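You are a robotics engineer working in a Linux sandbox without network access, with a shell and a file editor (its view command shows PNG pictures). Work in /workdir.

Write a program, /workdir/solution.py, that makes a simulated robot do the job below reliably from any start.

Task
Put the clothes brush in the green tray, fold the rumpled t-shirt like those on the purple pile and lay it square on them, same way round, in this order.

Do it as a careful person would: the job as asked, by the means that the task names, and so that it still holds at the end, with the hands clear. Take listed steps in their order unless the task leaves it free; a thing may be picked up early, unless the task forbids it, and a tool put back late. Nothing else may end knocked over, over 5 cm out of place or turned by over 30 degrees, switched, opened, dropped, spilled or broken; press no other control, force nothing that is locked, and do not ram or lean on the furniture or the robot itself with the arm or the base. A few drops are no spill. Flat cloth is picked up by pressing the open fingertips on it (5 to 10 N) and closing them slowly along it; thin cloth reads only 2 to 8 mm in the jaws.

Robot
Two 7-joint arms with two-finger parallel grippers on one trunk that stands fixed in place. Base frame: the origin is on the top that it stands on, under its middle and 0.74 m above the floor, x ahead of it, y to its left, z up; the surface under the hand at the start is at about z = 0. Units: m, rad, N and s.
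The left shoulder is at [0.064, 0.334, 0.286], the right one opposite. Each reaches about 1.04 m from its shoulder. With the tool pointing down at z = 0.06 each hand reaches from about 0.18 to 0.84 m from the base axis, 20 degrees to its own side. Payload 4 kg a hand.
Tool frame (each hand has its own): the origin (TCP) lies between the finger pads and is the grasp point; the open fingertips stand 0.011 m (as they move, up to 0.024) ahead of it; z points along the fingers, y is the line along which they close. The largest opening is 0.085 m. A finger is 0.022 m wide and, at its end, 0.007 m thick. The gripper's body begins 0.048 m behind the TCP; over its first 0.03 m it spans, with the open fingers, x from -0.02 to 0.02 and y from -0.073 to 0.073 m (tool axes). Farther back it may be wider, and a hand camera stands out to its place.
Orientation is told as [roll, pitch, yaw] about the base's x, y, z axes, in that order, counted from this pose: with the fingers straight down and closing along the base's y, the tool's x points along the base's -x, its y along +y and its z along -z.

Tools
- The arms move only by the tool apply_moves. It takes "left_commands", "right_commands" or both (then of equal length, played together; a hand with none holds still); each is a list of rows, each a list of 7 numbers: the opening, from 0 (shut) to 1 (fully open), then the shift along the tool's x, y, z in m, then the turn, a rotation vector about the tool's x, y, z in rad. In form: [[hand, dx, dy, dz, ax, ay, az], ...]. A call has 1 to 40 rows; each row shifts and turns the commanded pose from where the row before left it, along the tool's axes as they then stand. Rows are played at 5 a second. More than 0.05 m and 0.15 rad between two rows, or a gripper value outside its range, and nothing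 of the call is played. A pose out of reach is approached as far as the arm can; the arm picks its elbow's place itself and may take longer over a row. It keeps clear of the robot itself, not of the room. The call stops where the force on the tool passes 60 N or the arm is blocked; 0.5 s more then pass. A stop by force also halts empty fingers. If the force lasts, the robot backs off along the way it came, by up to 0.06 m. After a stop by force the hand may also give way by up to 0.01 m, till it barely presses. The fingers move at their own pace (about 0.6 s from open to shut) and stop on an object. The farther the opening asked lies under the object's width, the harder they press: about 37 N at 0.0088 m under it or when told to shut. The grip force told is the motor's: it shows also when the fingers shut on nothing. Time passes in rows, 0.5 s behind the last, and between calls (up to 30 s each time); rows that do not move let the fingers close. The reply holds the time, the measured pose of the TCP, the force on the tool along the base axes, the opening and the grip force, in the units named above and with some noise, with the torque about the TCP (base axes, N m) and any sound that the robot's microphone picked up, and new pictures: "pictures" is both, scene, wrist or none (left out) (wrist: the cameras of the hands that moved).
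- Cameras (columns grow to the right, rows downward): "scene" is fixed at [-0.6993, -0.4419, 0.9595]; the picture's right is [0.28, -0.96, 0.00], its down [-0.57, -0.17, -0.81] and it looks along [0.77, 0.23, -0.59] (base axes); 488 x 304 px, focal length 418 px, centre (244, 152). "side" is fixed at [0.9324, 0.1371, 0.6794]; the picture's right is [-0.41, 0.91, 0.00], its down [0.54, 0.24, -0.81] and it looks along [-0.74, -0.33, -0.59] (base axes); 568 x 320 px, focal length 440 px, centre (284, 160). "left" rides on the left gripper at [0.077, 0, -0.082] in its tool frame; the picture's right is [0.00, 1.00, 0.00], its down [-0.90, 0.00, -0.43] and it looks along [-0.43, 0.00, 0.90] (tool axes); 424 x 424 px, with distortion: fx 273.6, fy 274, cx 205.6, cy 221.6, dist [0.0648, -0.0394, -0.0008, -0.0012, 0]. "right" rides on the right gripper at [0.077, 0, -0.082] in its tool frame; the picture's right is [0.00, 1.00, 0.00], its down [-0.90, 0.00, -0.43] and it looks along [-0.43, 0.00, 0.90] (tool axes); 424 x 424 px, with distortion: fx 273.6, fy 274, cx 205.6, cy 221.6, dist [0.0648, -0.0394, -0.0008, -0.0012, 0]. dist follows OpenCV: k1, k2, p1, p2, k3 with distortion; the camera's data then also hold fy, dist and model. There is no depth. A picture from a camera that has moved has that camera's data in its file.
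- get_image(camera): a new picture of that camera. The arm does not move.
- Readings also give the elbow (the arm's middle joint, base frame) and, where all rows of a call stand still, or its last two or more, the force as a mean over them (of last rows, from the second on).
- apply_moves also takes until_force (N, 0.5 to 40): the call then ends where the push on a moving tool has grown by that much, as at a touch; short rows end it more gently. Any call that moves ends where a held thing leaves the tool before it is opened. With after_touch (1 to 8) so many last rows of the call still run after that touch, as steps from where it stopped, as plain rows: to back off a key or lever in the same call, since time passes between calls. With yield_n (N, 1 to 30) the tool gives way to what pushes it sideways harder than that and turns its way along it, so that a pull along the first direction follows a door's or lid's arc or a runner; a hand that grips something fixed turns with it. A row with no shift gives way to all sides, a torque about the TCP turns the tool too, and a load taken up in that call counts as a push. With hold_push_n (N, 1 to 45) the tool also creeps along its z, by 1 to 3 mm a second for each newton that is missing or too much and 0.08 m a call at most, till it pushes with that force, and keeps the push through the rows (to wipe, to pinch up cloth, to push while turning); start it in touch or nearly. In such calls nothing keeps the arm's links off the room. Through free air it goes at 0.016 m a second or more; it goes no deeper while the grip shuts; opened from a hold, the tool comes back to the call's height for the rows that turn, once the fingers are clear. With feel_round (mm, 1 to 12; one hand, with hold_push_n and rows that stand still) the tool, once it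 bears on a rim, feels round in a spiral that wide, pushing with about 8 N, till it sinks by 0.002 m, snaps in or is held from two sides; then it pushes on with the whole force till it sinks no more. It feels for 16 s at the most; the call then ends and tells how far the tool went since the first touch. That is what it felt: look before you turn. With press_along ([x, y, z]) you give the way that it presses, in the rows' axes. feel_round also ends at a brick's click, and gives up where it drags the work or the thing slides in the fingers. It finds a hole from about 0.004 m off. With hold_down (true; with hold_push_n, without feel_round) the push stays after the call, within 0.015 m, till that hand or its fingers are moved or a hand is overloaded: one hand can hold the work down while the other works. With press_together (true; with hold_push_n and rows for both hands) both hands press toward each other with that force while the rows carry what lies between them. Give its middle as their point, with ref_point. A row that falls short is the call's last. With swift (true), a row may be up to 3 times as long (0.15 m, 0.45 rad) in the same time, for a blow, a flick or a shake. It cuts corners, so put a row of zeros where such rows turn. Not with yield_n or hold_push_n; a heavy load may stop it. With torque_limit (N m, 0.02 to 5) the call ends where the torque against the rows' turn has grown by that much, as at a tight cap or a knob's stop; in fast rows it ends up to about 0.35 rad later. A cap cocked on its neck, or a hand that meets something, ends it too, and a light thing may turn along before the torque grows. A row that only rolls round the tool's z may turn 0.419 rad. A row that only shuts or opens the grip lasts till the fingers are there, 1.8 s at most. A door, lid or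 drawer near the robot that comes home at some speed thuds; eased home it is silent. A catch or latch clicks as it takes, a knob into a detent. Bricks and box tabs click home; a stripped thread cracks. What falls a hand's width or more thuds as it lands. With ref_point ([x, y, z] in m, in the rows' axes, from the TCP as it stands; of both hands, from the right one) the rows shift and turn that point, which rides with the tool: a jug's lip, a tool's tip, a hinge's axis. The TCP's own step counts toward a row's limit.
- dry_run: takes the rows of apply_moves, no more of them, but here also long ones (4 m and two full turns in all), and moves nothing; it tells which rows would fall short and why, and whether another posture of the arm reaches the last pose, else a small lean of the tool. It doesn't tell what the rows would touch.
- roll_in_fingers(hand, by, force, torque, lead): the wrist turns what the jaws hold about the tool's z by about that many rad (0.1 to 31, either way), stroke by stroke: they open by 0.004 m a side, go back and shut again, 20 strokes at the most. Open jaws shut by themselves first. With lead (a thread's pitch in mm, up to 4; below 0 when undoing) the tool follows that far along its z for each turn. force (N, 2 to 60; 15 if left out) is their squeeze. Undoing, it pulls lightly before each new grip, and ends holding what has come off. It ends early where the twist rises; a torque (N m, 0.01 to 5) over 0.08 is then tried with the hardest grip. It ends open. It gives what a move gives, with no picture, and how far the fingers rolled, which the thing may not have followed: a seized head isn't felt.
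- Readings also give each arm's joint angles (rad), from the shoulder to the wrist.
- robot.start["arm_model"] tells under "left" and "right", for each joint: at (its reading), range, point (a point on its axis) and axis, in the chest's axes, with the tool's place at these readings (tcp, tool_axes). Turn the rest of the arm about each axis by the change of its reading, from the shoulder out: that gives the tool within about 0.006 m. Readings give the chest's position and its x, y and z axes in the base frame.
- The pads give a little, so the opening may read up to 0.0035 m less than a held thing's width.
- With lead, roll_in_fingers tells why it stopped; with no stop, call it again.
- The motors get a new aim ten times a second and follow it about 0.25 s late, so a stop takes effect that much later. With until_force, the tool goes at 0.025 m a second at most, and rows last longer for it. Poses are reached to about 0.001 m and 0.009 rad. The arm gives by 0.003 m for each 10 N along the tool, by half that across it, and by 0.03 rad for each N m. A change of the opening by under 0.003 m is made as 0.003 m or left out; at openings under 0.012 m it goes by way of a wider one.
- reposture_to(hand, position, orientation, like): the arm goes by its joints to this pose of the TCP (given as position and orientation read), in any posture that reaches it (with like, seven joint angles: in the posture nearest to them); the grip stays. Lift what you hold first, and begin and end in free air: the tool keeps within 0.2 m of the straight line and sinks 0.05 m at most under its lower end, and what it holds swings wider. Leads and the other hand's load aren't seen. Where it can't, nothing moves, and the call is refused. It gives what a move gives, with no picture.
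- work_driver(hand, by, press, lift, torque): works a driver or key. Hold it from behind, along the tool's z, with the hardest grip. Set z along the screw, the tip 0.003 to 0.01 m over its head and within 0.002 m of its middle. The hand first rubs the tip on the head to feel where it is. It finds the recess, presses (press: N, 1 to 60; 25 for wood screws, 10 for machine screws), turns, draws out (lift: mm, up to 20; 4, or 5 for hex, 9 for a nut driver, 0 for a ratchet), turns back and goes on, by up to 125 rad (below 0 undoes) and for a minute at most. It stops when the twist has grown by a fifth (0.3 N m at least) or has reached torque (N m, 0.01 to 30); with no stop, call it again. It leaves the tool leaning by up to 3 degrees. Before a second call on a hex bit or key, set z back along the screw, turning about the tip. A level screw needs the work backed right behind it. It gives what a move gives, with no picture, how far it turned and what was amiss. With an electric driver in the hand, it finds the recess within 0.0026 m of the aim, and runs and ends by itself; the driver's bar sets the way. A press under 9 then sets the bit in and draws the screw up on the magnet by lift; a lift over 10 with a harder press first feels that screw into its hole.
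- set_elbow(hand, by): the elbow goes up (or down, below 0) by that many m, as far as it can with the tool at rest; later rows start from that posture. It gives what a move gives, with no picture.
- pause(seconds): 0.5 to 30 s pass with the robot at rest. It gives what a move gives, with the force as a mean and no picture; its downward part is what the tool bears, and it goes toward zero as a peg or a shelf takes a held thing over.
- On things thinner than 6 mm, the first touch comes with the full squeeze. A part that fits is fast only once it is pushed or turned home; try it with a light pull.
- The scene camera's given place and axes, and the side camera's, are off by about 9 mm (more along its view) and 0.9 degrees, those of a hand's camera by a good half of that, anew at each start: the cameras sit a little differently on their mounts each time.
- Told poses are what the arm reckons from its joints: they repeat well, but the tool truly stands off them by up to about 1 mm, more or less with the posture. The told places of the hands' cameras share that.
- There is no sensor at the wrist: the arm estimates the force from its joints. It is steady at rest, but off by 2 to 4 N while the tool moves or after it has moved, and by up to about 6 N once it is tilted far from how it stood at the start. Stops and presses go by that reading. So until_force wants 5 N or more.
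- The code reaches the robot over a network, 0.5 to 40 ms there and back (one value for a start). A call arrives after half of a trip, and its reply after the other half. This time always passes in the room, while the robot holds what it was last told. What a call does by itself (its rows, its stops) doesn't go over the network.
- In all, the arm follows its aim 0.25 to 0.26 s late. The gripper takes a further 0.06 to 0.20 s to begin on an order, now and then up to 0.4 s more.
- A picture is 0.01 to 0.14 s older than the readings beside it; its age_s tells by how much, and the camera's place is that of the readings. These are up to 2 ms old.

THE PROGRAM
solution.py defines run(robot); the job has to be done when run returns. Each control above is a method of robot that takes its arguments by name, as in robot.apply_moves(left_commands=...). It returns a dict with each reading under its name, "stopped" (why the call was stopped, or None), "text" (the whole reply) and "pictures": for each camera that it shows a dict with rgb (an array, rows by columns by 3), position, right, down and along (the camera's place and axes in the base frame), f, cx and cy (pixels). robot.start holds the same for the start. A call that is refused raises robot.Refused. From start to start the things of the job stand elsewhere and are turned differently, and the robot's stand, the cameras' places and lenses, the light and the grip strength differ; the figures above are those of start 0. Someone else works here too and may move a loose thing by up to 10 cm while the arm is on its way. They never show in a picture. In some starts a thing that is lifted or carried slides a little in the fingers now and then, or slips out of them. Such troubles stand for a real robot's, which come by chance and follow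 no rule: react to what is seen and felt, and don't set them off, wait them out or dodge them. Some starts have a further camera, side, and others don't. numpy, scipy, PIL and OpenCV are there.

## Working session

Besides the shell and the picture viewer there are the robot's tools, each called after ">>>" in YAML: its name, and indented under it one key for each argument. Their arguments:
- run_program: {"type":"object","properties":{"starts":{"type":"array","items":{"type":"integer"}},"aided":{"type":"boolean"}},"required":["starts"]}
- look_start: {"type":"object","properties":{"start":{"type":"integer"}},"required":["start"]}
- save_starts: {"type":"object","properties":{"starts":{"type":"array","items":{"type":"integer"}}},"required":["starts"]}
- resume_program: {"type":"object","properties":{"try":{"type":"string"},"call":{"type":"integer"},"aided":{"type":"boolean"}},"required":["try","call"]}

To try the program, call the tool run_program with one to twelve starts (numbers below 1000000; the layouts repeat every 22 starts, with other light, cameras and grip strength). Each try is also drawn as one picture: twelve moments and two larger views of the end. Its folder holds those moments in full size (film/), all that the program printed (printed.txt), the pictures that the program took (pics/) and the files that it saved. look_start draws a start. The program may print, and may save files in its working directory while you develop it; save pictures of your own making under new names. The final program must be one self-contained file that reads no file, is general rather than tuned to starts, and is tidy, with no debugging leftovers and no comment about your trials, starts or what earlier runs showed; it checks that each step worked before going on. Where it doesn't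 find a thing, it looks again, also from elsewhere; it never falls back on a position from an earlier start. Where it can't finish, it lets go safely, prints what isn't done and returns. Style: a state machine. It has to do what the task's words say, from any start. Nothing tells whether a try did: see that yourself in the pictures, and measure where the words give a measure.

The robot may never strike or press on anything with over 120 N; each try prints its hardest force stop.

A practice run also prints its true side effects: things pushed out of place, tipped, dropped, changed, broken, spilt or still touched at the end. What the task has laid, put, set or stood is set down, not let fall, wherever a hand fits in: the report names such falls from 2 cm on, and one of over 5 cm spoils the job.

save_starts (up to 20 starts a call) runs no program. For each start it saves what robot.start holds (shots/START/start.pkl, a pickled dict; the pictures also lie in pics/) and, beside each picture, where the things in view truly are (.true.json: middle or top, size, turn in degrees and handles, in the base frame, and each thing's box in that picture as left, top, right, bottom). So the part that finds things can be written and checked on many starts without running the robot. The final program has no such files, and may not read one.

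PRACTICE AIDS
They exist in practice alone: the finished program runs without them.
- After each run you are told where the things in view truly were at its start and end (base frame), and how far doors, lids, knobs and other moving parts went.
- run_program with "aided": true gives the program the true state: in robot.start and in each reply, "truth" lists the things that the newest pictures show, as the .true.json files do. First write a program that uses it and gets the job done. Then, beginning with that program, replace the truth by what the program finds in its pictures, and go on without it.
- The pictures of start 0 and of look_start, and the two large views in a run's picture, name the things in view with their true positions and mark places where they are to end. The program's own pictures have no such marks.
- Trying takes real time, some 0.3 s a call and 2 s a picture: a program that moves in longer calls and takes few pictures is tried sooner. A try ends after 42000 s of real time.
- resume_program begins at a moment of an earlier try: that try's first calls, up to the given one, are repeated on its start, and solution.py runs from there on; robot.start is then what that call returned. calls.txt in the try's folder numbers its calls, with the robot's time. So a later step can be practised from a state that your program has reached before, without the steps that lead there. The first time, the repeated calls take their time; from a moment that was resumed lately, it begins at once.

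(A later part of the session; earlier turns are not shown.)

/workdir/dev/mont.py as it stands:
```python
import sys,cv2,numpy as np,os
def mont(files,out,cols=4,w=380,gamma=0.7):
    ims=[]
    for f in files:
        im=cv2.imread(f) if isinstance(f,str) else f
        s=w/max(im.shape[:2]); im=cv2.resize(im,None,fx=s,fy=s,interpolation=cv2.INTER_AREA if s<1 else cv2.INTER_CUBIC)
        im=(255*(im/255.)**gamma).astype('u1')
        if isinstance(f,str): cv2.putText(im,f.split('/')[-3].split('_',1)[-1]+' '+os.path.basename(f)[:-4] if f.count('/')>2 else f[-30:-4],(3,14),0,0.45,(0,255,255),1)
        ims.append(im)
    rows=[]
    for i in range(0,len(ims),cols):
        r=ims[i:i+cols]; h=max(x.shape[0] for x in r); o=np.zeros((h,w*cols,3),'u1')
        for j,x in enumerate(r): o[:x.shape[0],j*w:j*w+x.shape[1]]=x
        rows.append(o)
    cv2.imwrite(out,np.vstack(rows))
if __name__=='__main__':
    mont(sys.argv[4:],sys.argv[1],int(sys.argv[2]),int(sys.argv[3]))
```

```bash
cd /workdir && cat dev/src/60_job.py; cat dev/hooks.py; cat dev/build.sh
```

```text
# ----------------------------------------------------------------------------- the job

class Job:
    """The state machine. Each state is a method that does its step and returns the next state."""

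    STEPS = "put the brush in the green tray", "fold the t-shirt", "lay it on the pile"
    MAX_SETBACKS, MAX_PINCHES = 14, 32

    def __init__(self, robot):
        self.site = Site()
        self.arms = Arms(robot, self.site)
        self.eyes = Eyes(robot, self.arms)
        self.to_do = list(self.STEPS)
        self.fallback = self.survey
        self.surveys = self.setbacks = self.pinches = 0
        self.brush = self.brush_hand = self.brush_tilt = None
        self.expected = None  # points where the shirt should be
        self.held_at = []  # where the hands last let go of it
        self.cloth = self.lie = self.folded = self.strategy = None
        self.folded_sides, self.hangs = [], []

    def run(self):
        state = self.survey
        while state and self.setbacks <= self.MAX_SETBACKS and self.pinches <= self.MAX_PINCHES:
            try:
                state = state()
            except Setback as setback:
                print(f"{state.__name__}: {setback}")
                self.setbacks += 1
                self.let_go()
                state = self.fallback
        self.let_go()
        try:
            self.arms.travel({})
        except Setback as setback:
            print(f"The arms stay where they are: {setback}")
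        print("Not done: " + "; ".join(self.to_do) if self.to_do else "Done.")

    # ------------------------------------------------------------------------- finding things

    def survey(self):
        """Look all round, and find the table and the things on it."""
        self.fallback = self.survey
        views = self.eyes.survey((0.3, 0.37, 0.25)[self.surveys % 3])
        self.surveys += 1
        self.site.chart(views)
        within = self.site.within()
        pile, tray = pick_out_pile(views, within), find_tray(views, within)
        if pile is None or tray is None:
            raise Setback("the pile or the tray was not found")
        self.site.arrange(pile, tray)
        shirt, _ = self.shirt_in(views)
        self.expected, self.strategy = GRID[self.site.room > 0 if shirt is None else shirt], None
        if len(self.to_do) < 3:
            return self.inspect
        self.brush = (find_brush(views, pile.mask(0.06), PILE_HEIGHT + BRUSH_HEIGHT)
                      or find_brush(views, self.site.within(-0.01), BRUSH_HEIGHT))
        if self.brush is None:
            raise Setback("the brush was not found")
        return self.take_brush

    def follow_moves(self, view):
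        """Note it if this view shows the pile or the tray in a new place."""
        pile, tray = self.site.pile, self.site.tray
        labels = view.from_above(PILE_HEIGHT)
        if np.mean(labels[pile.mask(-0.015)] == TABLE) > 0.15 and np.mean(labels[pile.mask(0.03)] == UNSEEN) < 0.2:
            moved, misfit = find_pile([view], pile.centre)
            pile = moved if misfit < 0.009 else pile
        tray = find_tray([view], self.site.within()) or tray
        if abs(pile.centre - self.site.pile.centre) + abs(tray.centre - self.site.tray.centre) > 0.012:
            self.site.arrange(pile, tray)
            self.strategy = None

    def shirt_in(self, views):
        """The shirt's silhouette in these views (or None), and the labels that it was cut from."""
        labels = np.zeros(GRID.shape, np.uint8)
        for view in views:
            seen = np.where(view.shadow(self.site.pile, PILE_HEIGHT), UNSEEN, view.from_above(0.004))
            labels = np.where(labels == UNSEEN, seen, labels)
        found = patches(solid((labels == PURPLE) & self.site.within(0.012)), 0.012)
        return (found[0] if found else None), labels

    def see_shirt(self):
        """Look until the whole shirt has been seen."""
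        views, wanted = [], self.expected
        never_seen = self.site.room < 0.012
        for _ in range(3):
            views.append(self.eyes.look(wanted, unlike=views))
            self.follow_moves(views[-1])
            shirt, labels = self.shirt_in(views)
            blind = (labels == UNSEEN) & ~never_seen & (True if shirt is None else outside(shirt) < 0.012)
            if area(blind) < 2e-4:
                break
            wanted = GRID[blind]
        if shirt is None:
            self.fallback = self.survey
            raise Setback("the shirt was not found")
        self.cloth = Cloth(shirt, (outside(shirt) < -0.012) & np.isin(labels, (TABLE, ELSE)))
        self.expected = self.cloth.points
        return self.cloth

    def check_beneath(self, hand, mask, kinds, height, around):
        """Before going down: make sure that a thing is still where it was, and nothing else has come."""
        labels = self.eyes.view(hand).from_above(height)
        near, distance = (np.abs(GRID - around) < 0.09) & (labels != UNSEEN), outside(mask)
        inside, beside = near & (distance < -0.008), near & (distance > 0.02) & (self.site.room > 0.03)
        if np.isin(labels[inside], (TABLE, FLOOR)).sum() > 0.4 * inside.sum() + 10 \
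                or np.isin(labels[beside], kinds).sum() > 0.25 * beside.sum() + 20:
            raise Setback("something has been moved")

    # ------------------------------------------------------------------------- the brush

    def see_brush(self):
        """The brush from close by, and the height of its back."""
        views = []
        for height in (0.46, 0.66):
            views.insert(0, self.eyes.look(self.brush.corners(0.03 * height / 0.2), height, unlike=views))
            self.follow_moves(views[0])
            for top in (PILE_HEIGHT + BRUSH_HEIGHT, BRUSH_HEIGHT):
                within = self.site.within(-0.01) if top == BRUSH_HEIGHT else self.site.pile.mask(0.1)
                brush = find_brush(views, within, top)
                if brush and (top == BRUSH_HEIGHT or at(self.site.pile.mask(), brush.centre)):
                    self.brush = brush
                    return brush, top
        self.fallback = self.survey
        raise Setback("the brush was not found")

    def brush_in_tray(self):
        return at(self.site.tray.mask(-0.002), self.brush.corners(-0.004)).all()

    def take_brush(self):
        self.fallback = self.take_brush
        brush, top = self.see_brush()
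        if self.brush_in_tray():
            return self.check_brush
        height = top - 0.009
        hand, self.brush_tilt, axes = plan_brush(self.site, brush, height)
        self.brush_hand = hand
        self.arms.travel({hand: (xyz(brush.centre, height + 0.1), axes)}, 0.072)
        seen = self.eyes.view(hand).from_above(top)
        if np.isin(seen[brush.mask(-0.004) & (seen != UNSEEN)], WOODEN).mean() < 0.75:
            raise Setback("the brush has been moved")
        self.arms.follow(self.arms.straight({hand: [0, 0, -0.06]}, 0.03))
        self.arms.play(self.arms.straight({hand: [0, 0, -0.04]}, 0.02), until_force=8)
        self.arms.set_fingers([hand], 0.022)
        self.arms.follow(self.arms.straight({hand: [0, 0, 0.24 - height]}))
        if not 0.028 < self.arms.width(hand) < 0.052:
            raise Setback("the brush is not in the fingers")
        return self.place_brush

    def place_brush(self):
        hand = self.brush_hand
        for _ in range(3):
            tray = self.site.tray
            cost, axes = plan_into_tray(self.site, hand, self.brush_tilt)
            if cost >= UNFIT:
                raise Setback("the tray is out of reach")
            self.arms.travel({hand: (xyz(tray.centre, 0.24), axes)})
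            self.brush = replace(self.brush, centre=tray.centre)
            self.arms.follow(self.arms.straight({hand: [0, 0, -0.1]}))
            labels = self.eyes.view(hand).from_above(TRAY_HEIGHT / 2)
            if area((labels == GREEN) & ~tray.mask(0.018) & tray.mask(0.15)) < 5e-4 \
                    and area((labels == TABLE) & tray.mask(-0.018)) < 5e-4:
                break
            self.arms.rise([hand], 0.24)
            self.follow_moves(self.eyes.look(tray.corners(0.1)))
        else:
            raise Setback("the tray was not found under the brush")
        self.arms.follow(self.arms.straight({hand: [0, 0, -0.08]}, 0.025))
        self.arms.play(self.arms.straight({hand: [0, 0, -0.038]}, 0.02), until_force=5)
        self.arms.set_fingers([hand], 0.062)
        self.arms.rise([hand])
        return self.check_brush

    def check_brush(self):
        self.see_brush()
        if not self.brush_in_tray():
            raise Setback("the brush is not in the tray")
        return self.inspect

    # ------------------------------------------------------------------------- handling cloth

    def pinch(self, plan, thick=False):
        """Go to a plan's first points, press the fingertips on the cloth there, and close them."""
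        if plan.cost >= UNFIT:
            raise Setback("the shirt cannot be reached for this step")
        arms, low = self.arms, plan.part(1)
        self.pinches += 1
        arms.travel(plan.part(0), PINCH_OPENING)
        for hand, (position, _) in low.items():
            if position[2] < PILE_HEIGHT:
                self.check_beneath(hand, self.cloth.mask, (PURPLE, GREEN), 0.015 if thick else 0.005, flat(position))
        last = 0.04 if thick else 0.03
        arms.trace({hand: ([position + [0, 0, last]], [axes]) for hand, (position, axes) in low.items()}, 0.035)
        if thick:
            arms.play(arms.straight(dict.fromkeys(low, [0, 0, -last]), rows=2), until_force=8)
        else:
            arms.follow({hand: (position + np.outer([0.016, 0.007, 0], [0, 0, 1]), [axes] * 3)
                         for hand, (position, axes) in low.items()})
        arms.follow(arms.straight(dict.fromkeys(low, [0, 0, 0.002]), rows=5),
                    dict.fromkeys(low, np.linspace(PINCH_OPENING, 0, 6)[1:]))
        self.check_grip(low)

    def check_grip(self, hands):
        if not all(self.arms.holds(hand) for hand in hands):
            raise Setback("the cloth is not in the fingers")

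    def carry(self, paths, step):
        self.arms.trace(paths, step)
        self.check_grip(paths)

    def release(self, plan, sweep=0.03):
        """Let go, stroke the pinched pleat out forwards, and take the hands away."""
        arms, hands = self.arms, list(plan.paths)
        self.held_at = [flat(arms.pose[hand][0]) for hand in hands]
        arms.set_fingers(hands, 0.024)
        if sweep:
            arms.follow(arms.straight(dict.fromkeys(hands, xyz(sweep * plan.heading, 0.004)), rows=2))
        arms.trace({hand: ([arms.pose[hand][0] + [0, 0, 0.04], positions[-1]], axes[-2:])
                    for hand, (positions, axes) in plan.paths.items()}, 0.045)

    def lay(self, plan, thick=False, stretch=0.0):
        """Hang the shirt up and lay it out; two hands first pull it taut, by `stretch` at most."""
        arms, top = self.arms, LIFT_ROWS + 1
        self.pinch(plan, thick)
        self.expected = plan.lands
        if len(plan.paths) == 2:
            slack = (0.02 + stretch / 2) * np.clip((np.arange(len(plan.paths["left"][0])) - 1) / LIFT_ROWS, 0, 1)
            self.carry(plan.widened(-slack).part(slice(2, top + 1)), 0.07)
            line = flat(plan.paths["left"][0][top] - plan.paths["right"][0][top])
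            pull = xyz(unit(line) * (0.02 + stretch) / 2, 0)
            arms.play(arms.straight({"left": pull, "right": -pull}, 0.01), until_force=5)
            self.check_grip(HANDS)
            plan = plan.widened(abs(flat(arms.pose["left"][0] - arms.pose["right"][0])) - abs(line) - 0.008)
        else:
            self.carry(plan.part(slice(2, top + 1)), 0.08)
        self.carry(plan.part(slice(top, -1)), 0.055)
        self.release(plan)

    def let_go(self):
        """Set down what the hands hold on a free part of the table, open them and lift them clear."""
        arms = self.arms
        for attempt in (self.carry_aside, self.set_down, lambda: arms.set_fingers(HANDS, 0.06),
                        lambda: arms.rise(HANDS, 0.2)):
            try:
                attempt()
            except Setback as setback:
                print(f"letting go: {setback}")

    def carry_aside(self):
        """If a hand is up with a load, take it to where the table is free."""
        arms = self.arms
        loaded = [hand for hand in HANDS if arms.holds(hand) and arms.pose[hand][0][2] > 0.095]
        if not loaded:
            return
        hand = min(loaded, key=lambda hand: abs(abs(flat(arms.pose[hand][0]) - BASE[hand]) - 0.45))
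        arms.set_fingers([OTHER[hand]], 0.06)
        position, axes = arms.pose[hand]
        cost = self.site.ease[hand] + ramp(self.site.room, 0.2, 0.1) + np.abs(GRID - flat(position))
        place = GRID.ravel()[cost.argmin()]
        turned = turn_about(2, np.angle((place - BASE[hand]) / (flat(position) - BASE[hand]))) @ axes
        arms.travel({hand: (xyz(place, 0.3), turned)})
        self.expected, self.held_at = Box(place, 1, 0.3, 0.3).corners(), []
        if len(self.to_do) == 3:
            self.brush = replace(self.brush, centre=place)

    def set_down(self):
        arms = self.arms
        heights = {hand: arms.pose[hand][0][2] for hand in HANDS if arms.holds(hand)}
        if heights and min(heights.values()) > 0.04:
            arms.play(arms.straight(dict.fromkeys(heights, [0, 0, min(0.14 - min(heights.values()), 0)]), 0.03))
            arms.play(arms.straight({hand: [0, 0, 0.027 - arms.pose[hand][0][2]] for hand in heights}), until_force=6)

    # ------------------------------------------------------------------------- spreading the shirt

    def inspect(self):
        """See how the shirt lies, and choose what to do with it."""
        self.fallback, self.folded_sides = self.inspect, []
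        self.to_do = list(self.STEPS[1:])
        cloth = self.see_shirt()
        self.lie, misfit = fit_lie(cloth.mask, creased=False)
        flat_lie = cloth.flat_lie(self.lie) if misfit < 0.016 else None
        if flat_lie:
            self.lie = flat_lie
            ready = cloth.face(flat_lie) < 0 and self.spreading().can_fold(cloth, flat_lie)
            return self.fold_side if ready else self.spread
        creased, creased_misfit = fit_lie(cloth.mask, creased=True)
        if creased_misfit < 0.8 * misfit:
            self.lie, misfit = creased, creased_misfit
        if misfit < 0.016:
            return self.spread
        return self.open_strip if len(self.held_at) == 1 else self.draw_out

    def spreading(self):
        self.strategy = self.strategy or Spreading(self.site)
        return self.strategy

    def draw_out(self):
        """Lift the shirt by the corner farthest from where it was last held, and lay it out long."""
        cloth, held = self.cloth, self.held_at or [self.cloth.middle]
        far = {tip: off_segment(tip, held[0], held[-1]) for tip in cloth.tips()}
        plan = plan_draw_out(self.site, cloth, [(cloth.tip_grip(tip), 30 * (max(far.values()) - far[tip]))
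                                                for tip in far])
        if plan.cost >= UNFIT:
            inner = GRID[outside(cloth.mask) < -0.012]
            ease = np.min([at(self.site.ease[hand], inner) for hand in HANDS], 0)
            plan = plan_draw_out(self.site, cloth, [(Grip(inner[ease.argmin()], 1), 0)])
        self.lay(plan, thick=True)
        return self.inspect

    def open_strip(self):
        """Take a strip by both its ends, so that it unrolls."""
        tips = self.cloth.tips()
        ends = max(((a, b) for a in tips for b in tips), key=lambda pair: abs(pair[0] - pair[1]))
        if abs(ends[0] - ends[1]) < MIN_STRIP:
            return self.draw_out
        plan = plan_open_strip(self.site, self.cloth, [self.cloth.tip_grip(tip) for tip in ends])
        if plan.cost >= UNFIT:
            return self.draw_out
        self.lay(plan, stretch=0.07)
        return self.inspect

    def spread(self):
        """Take the shirt by two known parts, and lay it out flat, in the end face down."""
        hang, plan = self.spreading().plan(self.cloth, self.lie, self.hangs[-3:])
        if plan.cost >= UNFIT:
            return self.draw_out
        self.hangs.append(hang)
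        self.lay(plan, stretch=0.015)
        return self.inspect

    # ------------------------------------------------------------------------- folding

    def turn_over(self, plan):
        self.pinch(plan)
        self.carry(plan.part(slice(2, -1)), 0.025)
        self.release(plan)

    def start_over(self, reason):
        print(f"Spreading the shirt again: {reason}")
        self.held_at = []
        return self.inspect

    def fold_side(self):
        """Fold one side, with its sleeve, on to the back."""
        plans = {side: plan_side_fold(self.site, self.cloth, self.lie, side)
                 for side in (1, -1) if side not in self.folded_sides}
        side = min(plans, key=lambda side: plans[side].cost)
        if plans[side].cost >= UNFIT:
            return self.draw_out
        self.turn_over(plans[side])
        self.folded_sides.append(side)
        return self.check_side if len(plans) == 2 else self.check_strip

    def check_side(self):
        self.fallback = self.check_side
        side, cloth = self.folded_sides[0], self.see_shirt()
        lie, misfit = fit_lie(cloth.mask, creased=True, near=side_folded(self.lie, side))
        if misfit > 0.012 or np.abs(lie.depth(lie.spread(sided(CREASE, side)))).max() > 0.022:
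            return self.start_over("the first side fold is off")
        self.lie = Lie(lie.origin, lie.turn)
        return self.fold_side

    def check_strip(self):
        self.fallback = self.check_strip
        self.folded, ragged = self.see_shirt().squared(1j * self.lie.turn)
        if ragged > 0.018 or abs(self.folded.width - PILE_WIDTH) > 0.025 or abs(self.folded.length - NECK.imag) > 0.025:
            return self.start_over("the side folds are off")
        return self.fold_across

    def fold_across(self):
        """Fold the hem up to below the collar."""
        plan = plan_cross_fold(self.site, self.cloth, self.folded)
        if plan.cost >= UNFIT:
            return self.draw_out
        self.turn_over(plan)
        return self.check_packet

    def check_packet(self):
        self.fallback = self.check_packet
        self.folded, ragged = self.see_shirt().squared(self.folded.along)
        if ragged > 0.018 or abs(self.folded.width - PILE_WIDTH) > 0.025 or abs(self.folded.length - PILE_LENGTH) > 0.025:
            return self.start_over("the cross fold is off")
        self.to_do = list(self.STEPS[2:])
        return self.stack

    # ------------------------------------------------------------------------- stacking

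    def see_pile(self):
        views = []
        for height in (0.5, 0.6):
            views.insert(0, self.eyes.look(self.site.pile.corners(0.03), height, unlike=views))
            pile, misfit = find_pile(views, self.site.pile.centre)
            if misfit < 0.007:
                self.site.arrange(pile, self.site.tray)
                return pile, merged(views, PILE_HEIGHT)
        self.fallback = self.survey
        raise Setback("the pile was not found")

    def stack(self):
        """Turn the folded shirt over on to the pile."""
        self.see_pile()
        plan = plan_transfer(self.site, self.cloth, self.folded)
        if plan.cost >= UNFIT:
            return self.draw_out
        self.pinch(plan)
        self.carry(plan.part(slice(2, -1)), 0.03)
        self.release(plan, sweep=0)
        return self.check_stack

    def check_stack(self):
        self.eyes.look(self.site.pile.corners(0.03), 0.5)
        self.to_do = []
        return None


MIN_STRIP = 0.42


def run(robot):
    Job(robot).run()


# ============================================================ development hooks (not in the final program)
import builtins,re,os,pickle,time
_log=open('log.txt','a',buffering=1)
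def print(*a): builtins.print(*a,file=_log)
START=int((re.findall(r'start(\d+)',os.getcwd()) or ['0'])[-1])
def _v(a,n): return '['+' '.join('%.*f'%(n,x) for x in a)+']'
def _c(z): return '(%.3f,%.3f)'%(np.real(z),np.imag(z))
_send=Arms.send
def send(self,commands,options):
    t0=self.reply['t']; w=time.time(); m=_send(self,commands,options); r=self.reply
    print('   t%.1f +%.1f r%.0f n%d'%(r['t'],r['t']-t0,time.time()-w,len(next(iter(commands.values())))),*[k[:5] for k,v in options.items() if v],*['%s %s F%s w%.1f dq%s'%(h[0],_v(r[h+'_position'],3),_v(r[h+'_ft_force'],0),1e3*r[h+'_grip_width'],_v((self.joints(h)-posture(h,*self.measured(h))[0])[[0,2,4]],1)) for h in HANDS if h+'_commands' in commands],'miss %.0f'%(1e3*m) if m>0.008 else '',(r['stopped'] or '').split(';')[0][:110])
    extra=[l for l in r['text'].split('\n') if l and not l.startswith(('t:','left_','right_','chest','stopped')) and 'joints allow' not in l]
    if extra: print('      !',' | '.join(extra)[:400])
    return m
Arms.send=send
class Spy:
    def __init__(s,r): s.r=r
    def __getattr__(s,k): return getattr(s.r,k)
    def reposture_to(s,**k):
        w=time.time()
        try: r=s.r.reposture_to(**k)
        except s.r.Refused as e: print('      ! reposture refused',k['hand'],_v(k['position'],2),str(e)[:200]); raise
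        print('   t%.1f r%.0f repost'%(r['t'],time.time()-w),k['hand'][0],_v(r[k['hand']+'_position'],3),'dq %.2f'%np.abs(np.array(r[k['hand']+'_joint angles'])-k['like']).max(),r['stopped'] or ''); return r
_init=Job.__init__
def __init__(self,robot): _init(self,Spy(robot))
Job.__init__=__init__
RUN=int((re.findall(r'runs/(\d+)_',os.getcwd()) or ['0'])[-1])
_look=Eyes.look; LAST=[]
def look(self,points,height=0.66,unlike=()):
    v=_look(self,points,height,unlike); LAST.append(v); del LAST[:-3]; return v
Eyes.look=look
_sq=squint_between
def squint_between(a,b): s=_sq(a,b); print('squint',_c(s*1e3)); return s
NIMG=[0]
def picture(job,name,z=0.004,lines=(),dots=(),centre=None,view=None):
    v=view or LAST[-1]; im=v.from_above(z,v.picture['rgb'])[:,:,::-1]; K=2
    c=job.cloth.middle if centre is None else centre; i,j=cell(c); i=int(np.clip(i,90,309)); j=int(np.clip(j,90,459))
    fine=GRID[i-90,j-90]+CELL/K*(np.arange(180*K)[:,None]+1j*np.arange(180*K))
    im=cv2.remap(v.picture['rgb'],*v.pixels(xyz(fine,z)),cv2.INTER_CUBIC)[:,:,::-1].copy()
    def px(p): q=(np.atleast_1d(p)-fine[0,0])/CELL*K; return np.int32(np.round(np.stack([q.imag,q.real],-1)))
    for l,col in lines: cv2.polylines(im,[px(l)],False,col,1)
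    for d,col in dots: cv2.circle(im,px(d)[0].tolist(),3,col,1)
    im=np.ascontiguousarray(im[::-1,::-1]); cv2.putText(im,'%d %s'%(START,name),(3,352),0,0.45,(255,255,255),1)
    NIMG[0]+=1; cv2.imwrite('d_%02d.png'%NIMG[0],im); print('picture',NIMG[0],name)
_pinch=Job.pinch
def pinch(self,plan,thick=False):
    lines=[]; dots=[]
    if plan.paths:
        for h,(P,A) in plan.paths.items():
            col=(0,255,0) if h=='left' else (0,128,255); p=flat(P[1]+TIP/2*A[1][:,2]); lines+=[(p+np.array([-0.02,0.02])*flat(A[1][:,1]),col)]; dots+=[(flat(P[-2]),col)]
            print('  plan',h,_c(p),'->',_c(flat(P[-2])),'lean %.2f max %.2f end %.2f cost %.2f'%(np.arccos(-A[1][2,2]),np.arccos(-A[1:-1,2,2]).max(),np.arccos(-A[-2][2,2]),plan.cost))
    if STATE[0] in('spread','fold_side'): lines.append((self.lie.place(spaced(OUTLINE,150)),(0,200,200)))
    if STATE[0] in('fold_across','stack'): lines.append((self.folded.corners()[[0,1,2,3,0]],(0,200,200)))
    tag=STATE[0]+('_'+''.join(n[:2] for n,_ in self.hangs[-1]) if STATE[0]=='spread' else '')
    picture(self,tag+' %.1f'%plan.cost,lines=lines,dots=dots,view=SHIRTVIEW[0])
    _pinch(self,plan,thick)
Job.pinch=pinch
_sqd=Cloth.squared
def squared(self,along):
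    b,r=_sqd(self,along); print('  squared %.3f x %.3f ragged %.0f turn %.1f'%(b.length,b.width,1e3*r,np.degrees(np.angle(b.along/along)))); return b,r
Cloth.squared=squared
_reh=rehearse
def rehearse(site,cloth,lie):
    c=_reh(site,cloth,lie); print('  rehearse',_c(lie.spread(MIDDLE)),'%.0f %.1f'%(np.degrees(np.angle(1j*lie.turn)),c)); return c
rehearse.__name__='rehearse'
def film(self,name,at_=None):
    for cam in [c for c in('scene','side') if c in self.arms.robot.start['pictures']][-1:]:
        try: p=self.arms.robot.get_image(camera=cam)['pictures'][cam]
        except KeyError: return
        o=np.array([p['right'],p['down'],p['along']])@(at_-p['position']); u,v=o[:2]/o[2]*p['f']+[p['cx'],p['cy']]; k=0.45*p['f']/o[2]/360
        im=cv2.warpAffine(p['rgb'][:,:,::-1],np.array([[k,0,u-180*k],[0,k,v-180*k]]),(360,360),flags=cv2.INTER_CUBIC|cv2.WARP_INVERSE_MAP)
        cv2.putText(im,'%d %s'%(START,name),(3,352),0,0.5,(255,255,255),1); cv2.imwrite('f_%02d_%s.png'%(NIMG[0],name),im)
def pile_picture(job,name,z=0.07):
    v=LAST[-1]; pile=job.site.pile; N=360; size=0.34; t=np.linspace(-size/2,size/2,N); fine=pile.centre+pile.along*(-t[:,None]-1j*t[None,:])
    im=cv2.remap(v.picture['rgb'],*v.pixels(xyz(fine,z)),cv2.INTER_CUBIC)[:,:,::-1].copy(); q=(pile.corners()-pile.centre)/pile.along
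    cv2.polylines(im,[np.int32(np.round(np.stack([-q.imag/size+.5,-q.real/size+.5],-1)*(N-1)))],True,(0,255,255),1)
    cv2.putText(im,'%d %s'%(START,name),(3,352),0,0.5,(255,255,255),1); cv2.imwrite('p_%02d_%s.png'%(NIMG[0],name),im)
    pickle.dump((v.picture,v.axes,v.labels,pile.__dict__),open('p_%02d_%s.pkl'%(NIMG[0],name),'wb'))
_sb=Job.see_brush
def see_brush(self):
    b,t=_sb(self); o=(b.corners()-self.site.tray.centre)/self.site.tray.along; print('  brush',_c(b.centre),'%.3f x %.3f top %.3f in tray %.3f %.3f'%(b.length,b.width,t,np.abs(o.real).max(),np.abs(o.imag).max())); return b,t
Job.see_brush=see_brush
_sp=Job.see_pile
def see_pile(self): r=_sp(self); pile_picture(self,'before',0.058); return r
Job.see_pile=see_pile
_cs=Job.check_stack
def check_stack(self):
    try: return _cs(self)
    finally:
        pile_picture(self,'after'); film(self,'after',xyz(self.site.pile.centre,0.05))
Job.check_stack=check_stack
_so=Job.start_over
def start_over(self,reason): picture(self,'bad',view=SHIRTVIEW[0]); return _so(self,reason)
Job.start_over=start_over
SHIRTVIEW=[None]; _see=Job.see_shirt
def see_shirt(self):
    n=[0]; first=[]; old=self.eyes.look
    def l(*a,**k): v=old(*a,**k); first.append(v); return v
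    self.eyes.look=l
    try: c=_see(self)
    finally: del self.eyes.look
    SHIRTVIEW[0]=first[0]; b=Box.around(c.mask); print('shirt area %.4f box %.3f x %.3f print %.4f views %d'%(area(c.mask),b.length,b.width,area(c.emblem),len(first)),_c(c.middle))
    pickle.dump((np.packbits(c.mask),np.packbits(c.emblem),self.site.pile.__dict__,self.site.tray.__dict__),open('m_%02d.pkl'%(NIMG[0]+1),'wb')); return c
Job.see_shirt=see_shirt
_fit=fit_lie
def fit_lie(mask,creased,near=None):
    l,c=_fit(mask,creased,near); print('  fit',creased,'%.1f'%(1e3*c),*(['crease at hem/shoulder %.0f %.0f'%tuple(1e3*l.depth(l.spread(y)) for y in(0,0.4j))] if near else [])); return l,c
STATE=['']
def _wrap(name):
    f=getattr(Job,name)
    def g(self):
        STATE[0]=name; print('==',name,'t',self.arms.reply['t']); return f(self)
    g.__name__=name; setattr(Job,name,g)
_arr=Site.arrange
def arrange(self,pile,tray): print('  pile',_c(pile.centre),'%.0f'%np.degrees(np.angle(pile.along)),'tray',_c(tray.centre)); _arr(self,pile,tray)
Site.arrange=arrange
def finish_hooks():
    for n in [n for n in 'survey take_brush place_brush check_brush inspect draw_out open_strip spread fold_side check_side check_strip fold_across check_packet stack check_stack take_off'.split() if hasattr(Job,n)]: _wrap(n)
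#!/bin/bash
# usage: build.sh [variant file]  -> dev build with hooks; build.sh final -> clean build
cd /workdir
if [ "$1" = final ]; then cat dev/src/*.py > solution.py; else cat dev/src/*.py dev/hooks.py $1 > solution.py; echo "finish_hooks()" >> solution.py; fi
python3 -m py_compile solution.py && wc -l solution.py
```

```bash
cd /workdir; ls dev tmp | head -150; cat dev/v14.py; cat dev/x7.py 2>/dev/null
```

```text
dev:
after.py
base.py
build.sh
exp.py
ff.py
hooks.py
kin.py
lg.sh
mock.py
mock0.py
mockall.sh
mont.py
pick.py
rect.py
rr.py
seq.py
sol_021.py
src
src_old1
src_old2
src_old3
v10.py
v11.py
v12.py
v13.py
v14.py
x2.py
x3.py
x4.py
x5.py
x6.py
x7.py
x8.py
x9.py
x_fold.py
xm.py

tmp:
T2_a.pkl
T2_b.pkl
a.png
b.png
close.pkl
col.py
dbg.py
e.py
elb.py
kin0.py
m_start0
m_start1
m_start10
m_start11
m_start12
m_start13
m_start14
m_start15
m_start16
m_start17
m_start18
m_start19
m_start2
m_start20
m_start21
m_start3
m_start4
m_start5
m_start6
m_start7
m_start8
m_start9
map0.py
map1.py
map2.py
maps.pkl
off.py
ortho.py
s1.txt
s2.txt
sheet.py
sheet0.png
sheet1.png
sites.pkl
sites_plain.pkl
state81.pkl
sv.py
t_T.py
t_T2.py
t_T3.py
t_T4.py
t_T5.py
t_balls.py
t_cfit.py
t_close.py
t_fit.py
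t_flat.py
t_kin.py
t_lay.py
t_loss.py
t_pair.py
t_plan.py
t_reach.py
t_site.py
t_strat.py
t_strat2.py
t_tpl.py
t_x2.py
v1.py
w
x.py
Job.MAX_PINCHES=17
P.update(sx=0.024,chest=0.218,hh=0.19,hdrag=0.012,hopen=0.052,copen=0.05,cin=0.021,cx2=0.06,csweep=0.025)
def corners(job,name,frame=None):
    centre,up=frame or FR[0]
    for cam in('side','scene'):
        for t in job.arms.robot.get_image(camera=cam).get('truth') or []:
            if t['name']=='small t-shirt':
                q=np.array(t['own_corners']+[t['neck']]); o=(flat(q)-centre)/up
                print('  corners',name,*['(%.0f %.0f %.0f)'%(-1e3*a.imag,1e3*a.real,1e3*z) for a,z in zip(o,q[:,2])],'top %.3f'%t['top_z']); return
def hang_frame(job):
    a,b=(flat(job.arms.pose[h][0]) for h in HANDS); return (a+b)/2,unit(a-b)/1j
def xplan_under(site,strip):
    up=strip.along; start=strip.centre+up*(strip.length/2-P['chest']); half=strip.width/2-P['sx']
    y,z=through([(0,ON_CLOTH),(P['hh'],P['hh']),(-P['hdrag']+0.02,LAY_HEIGHT+0.012),(-P['hdrag'],LAY_HEIGHT+0.006)],[4,4,1]).T
    tracks=[np.column_stack([xyz(start+up*(y+1j*s*half),z),np.angle(up)+0*z]) for s in(1,-1)]
    return either_way_round(site,tracks,True),[flat(t[k]) for t in tracks for k in(0,-1)]
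def xplan_collar(site,cloth,packet):
    pile,out=site.pile,packet.along; lead=packet.length/2-0.008-P['cin']; start,end,hang=packet.centre+lead*out,pile.centre+lead*pile.along,packet.length/2+lead-0.02
    top,brink,low=PILE_HEIGHT+hang+0.035,PILE_HEIGHT+hang-0.03,PILE_HEIGHT+0.02; al=pile.along
    keys=[(start,0.001,0),(start-0.5*hang*out,0.6*hang,0),(start-0.8*hang*out,top,0),(end-(hang+0.05)*al,top,1),(end-(hang+0.05)*al,brink+0.005,1),(end-(hang-0.0)*al,brink,1),(end-0.035*al,low+0.006,1),(end,low,1)]
    x,y,z,share=through([(p.real,p.imag,*r) for p,*r in keys],[2,2,6,1,1,3,2]).T; plans=[]; half=P['cx2']
    for s in(1,-1):
        angle=np.angle(s*out)+share*(np.angle(s*al)-np.angle(s*out))
        plans.append(make_plan(site,{h:np.column_stack([xyz(x+1j*y+SIDE[h]*1j*half*np.exp(1j*angle),z),angle]) for h in HANDS},True))
    return cheapest(plans),start+np.array([1j,-1j])*half*out
def experiment(robot):
    global PINCH_OPENING
    job=quick(robot); job.see_shirt(); corners(job,'start')
    try:
        if P['half']:
            strip,_=job.cloth.squared(1j*job.lie.turn); o=(job.cloth.points-strip.centre)/strip.along; strip.width=np.ptp(o.imag[np.abs(o.real+0.014)<0.02])+0.004
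            plan,pts=xplan_under(job.site,strip); PINCH_OPENING=P['hopen']; job.pinch(plan); job.carry(plan.part(slice(2,6)),0.04); corners(job,'up'); xfilm(job,'up')
            job.carry(plan.part(slice(6,-1)),0.04); job.release(plan,0.02); job.see_shirt(); corners(job,'half')
        packet,_=job.cloth.squared(1j*job.lie.turn); job.see_pile(); plan,pts=xplan_collar(job.site,job.cloth,packet); rpic(job,'packet',pts); PINCH_OPENING=P['copen']
        job.pinch(plan); job.carry(plan.part(slice(2,12)),0.04); corners(job,'hang',hang_frame(job)); xfilm(job,'hang'); job.carry(plan.part(slice(12,-1)),0.035); xfilm(job,'low')
        job.release(plan,P['csweep']); job.check_stack(); corners(job,'end',(job.site.pile.centre,job.site.pile.along)); xfilm(job,'end')
    except Setback as e: print('setback',e); xfilm(job,'fail')
run=experiment
```

```bash
cd /workdir && cat tmp/off.py; cat tmp/t_T2.py; cat dev/mockall.sh; ls runs | tail -30
```

```text
import glob,pickle,json,sys,time
sys.path.insert(0,'/workdir/dev')
from mont import mont
for f in sorted(glob.glob('/workdir/dev/src/[1-5]*.py')): exec(compile(open(f).read(),f,'exec'))
np.set_printoptions(precision=3,suppress=True,linewidth=200)
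def load(s): return pickle.load(open(glob.glob(f'/workdir/runs/00[89]_start{s}/survey.pkl')[0],'rb'))
def truth(s):
    T={}
    for c in('scene','side','left','right'):
        for t in json.load(open(f'/workdir/shots/{s}/pics/000_{c}.true.json'))['things']:
            n=t['name']
            if n.startswith('folded') and t['centre'][2]<0.05: continue
            T.setdefault(n,{}).update(t)
    return T
def toolpose(p):
    y=p['right']; x=-0.902*p['down']-0.431*p['along']; R=np.stack([x,y,np.cross(x,y)],1); return p['position']-R@CAMERA_IN_TOOL,R
def views(s):
    V=load(s); P=[r['pictures'][h] for h,r in V]; white={h:table_colour([p for p,(g,_) in zip(P[:12],V) if g==h]) for h in HANDS}; out=[]
    for i,(h,r) in enumerate(V):
        o=P[i^1] if i<12 else P[0 if h=='right' else 1]
        balls=np.vstack([body(h,posture(h,*toolpose(P[i]))[0])[:9],body(OTHER[h],posture(OTHER[h],*toolpose(o))[0],0.1),MAST_BALLS])
        out.append(View(P[i],balls,0.085,white[h]))
    return out
def px(z): i=(np.asarray(z)-CORNER)/CELL; return np.int32(np.round(np.stack([i.imag,i.real],-1)))
def poly(im,z,col,closed_=True): cv2.polylines(im,[px(z)],closed_,col,1)
def edge(im,m,col): cv2.drawContours(im,cv2.findContours(m.astype('u1'),cv2.RETR_LIST,cv2.CHAIN_APPROX_NONE)[0],-1,col,1)
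def up(im): return np.ascontiguousarray(im[::-1,::-1])
PAL=np.array([(0,0,0),(200,200,200),(90,140,170),(140,30,140),(40,160,40),(0,140,255),(120,60,30)],'u1')
def true_site(s):
    site=Site(); site.__dict__.update(pickle.load(open('/workdir/tmp/sites.pkl','rb'))[s])
    T=truth(s); p=T['folded school t-shirt']; t=T['green tray']; tc=t.get('centre',t.get('top'))
    site.arrange(Box(complex(*p['centre'][:2]),np.exp(1j*np.radians(p['yaw']+90)),.229,.189),Box(complex(*tc[:2]),np.exp(1j*np.radians(t['yaw']+90)),.212,.132)); return site
exec(open('/workdir/tmp/off.py').read())
out={}
for s in map(int,sys.argv[2:]):
    site=true_site(s); rng=np.random.default_rng(s)
    trunk=spaced(np.array([-.152,.152,.152+.38j,.42j,-.152+.38j]),30)
    c=GRID[(site.room>0.14)&(site.ease['left']+site.ease['right']<3)]
    c=rng.choice(c,6000); turn=np.exp(2j*np.pi*rng.random(6000)); pts=c[:,None]+turn[:,None]*(trunk-0.196j)
    ok=(at(site.room,pts).min(1)>0.015)
    for side in(1,-1): ok&=any_two_hands(site,(c[:,None]+turn[:,None]*(sided(SIDE_PINCHES,side)-0.196j)).T)<2
    idx=np.nonzero(ok)[0][:70]; R=[]
    for k in idx:
        p=plan_stack(site,c[k],1j*turn[k]); sp=[0]*4; way=0
        if p.paths:
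            line=unit(flat(p.paths['left'][0]-p.paths['right'][0])); way=np.sign(dot(line[1],-turn[k]))
            sp=[np.arcsin(dot(line[r],flat(p.paths[h][1][r,:,2]))) for h in HANDS for r in(1,-2)]
        R.append((c[k],1j*turn[k],p.cost,way,*sp))
    out[s]=R; R=sorted(R,key=lambda r:r[2]); costs=np.array([r[2] for r in R])
    print(s,'n',ok.sum(),'pile %.0f'%np.degrees(np.angle(site.pile.along)),'share<6,10,20: %.2f %.2f %.2f'%tuple((costs<v).mean() for v in(6,10,20)) if len(R) else '',*['%.1f@%.0f[%.1f %.1f|%.1f %.1f]'%(r[2],np.degrees(np.angle(r[1])),*r[4:]) for r in R[:2]],flush=True)
pickle.dump(out,open('/workdir/tmp/T2_%s.pkl'%sys.argv[1],'wb'))
#!/bin/bash
printf '%s\n' "$@" | xargs -P2 -n1 env OMP_NUM_THREADS=1 OPENBLAS_NUM_THREADS=1 python3 /workdir/dev/mock.py 2>&1 | cut -c1-400
011_start17
011_start20
012_start81
013_start81
014_start81
015_start81
016_start81
017_start81
018_start81
019_start81
020_start81
021_start103
021_start107
021_start108
021_start88
021_start89
021_start90
021_start92
021_start93
021_start94
021_start96
021_start98
021_start99
022_start81
023_start81
024_start81
025_start81
026_start81
027_start81
028_start81
```

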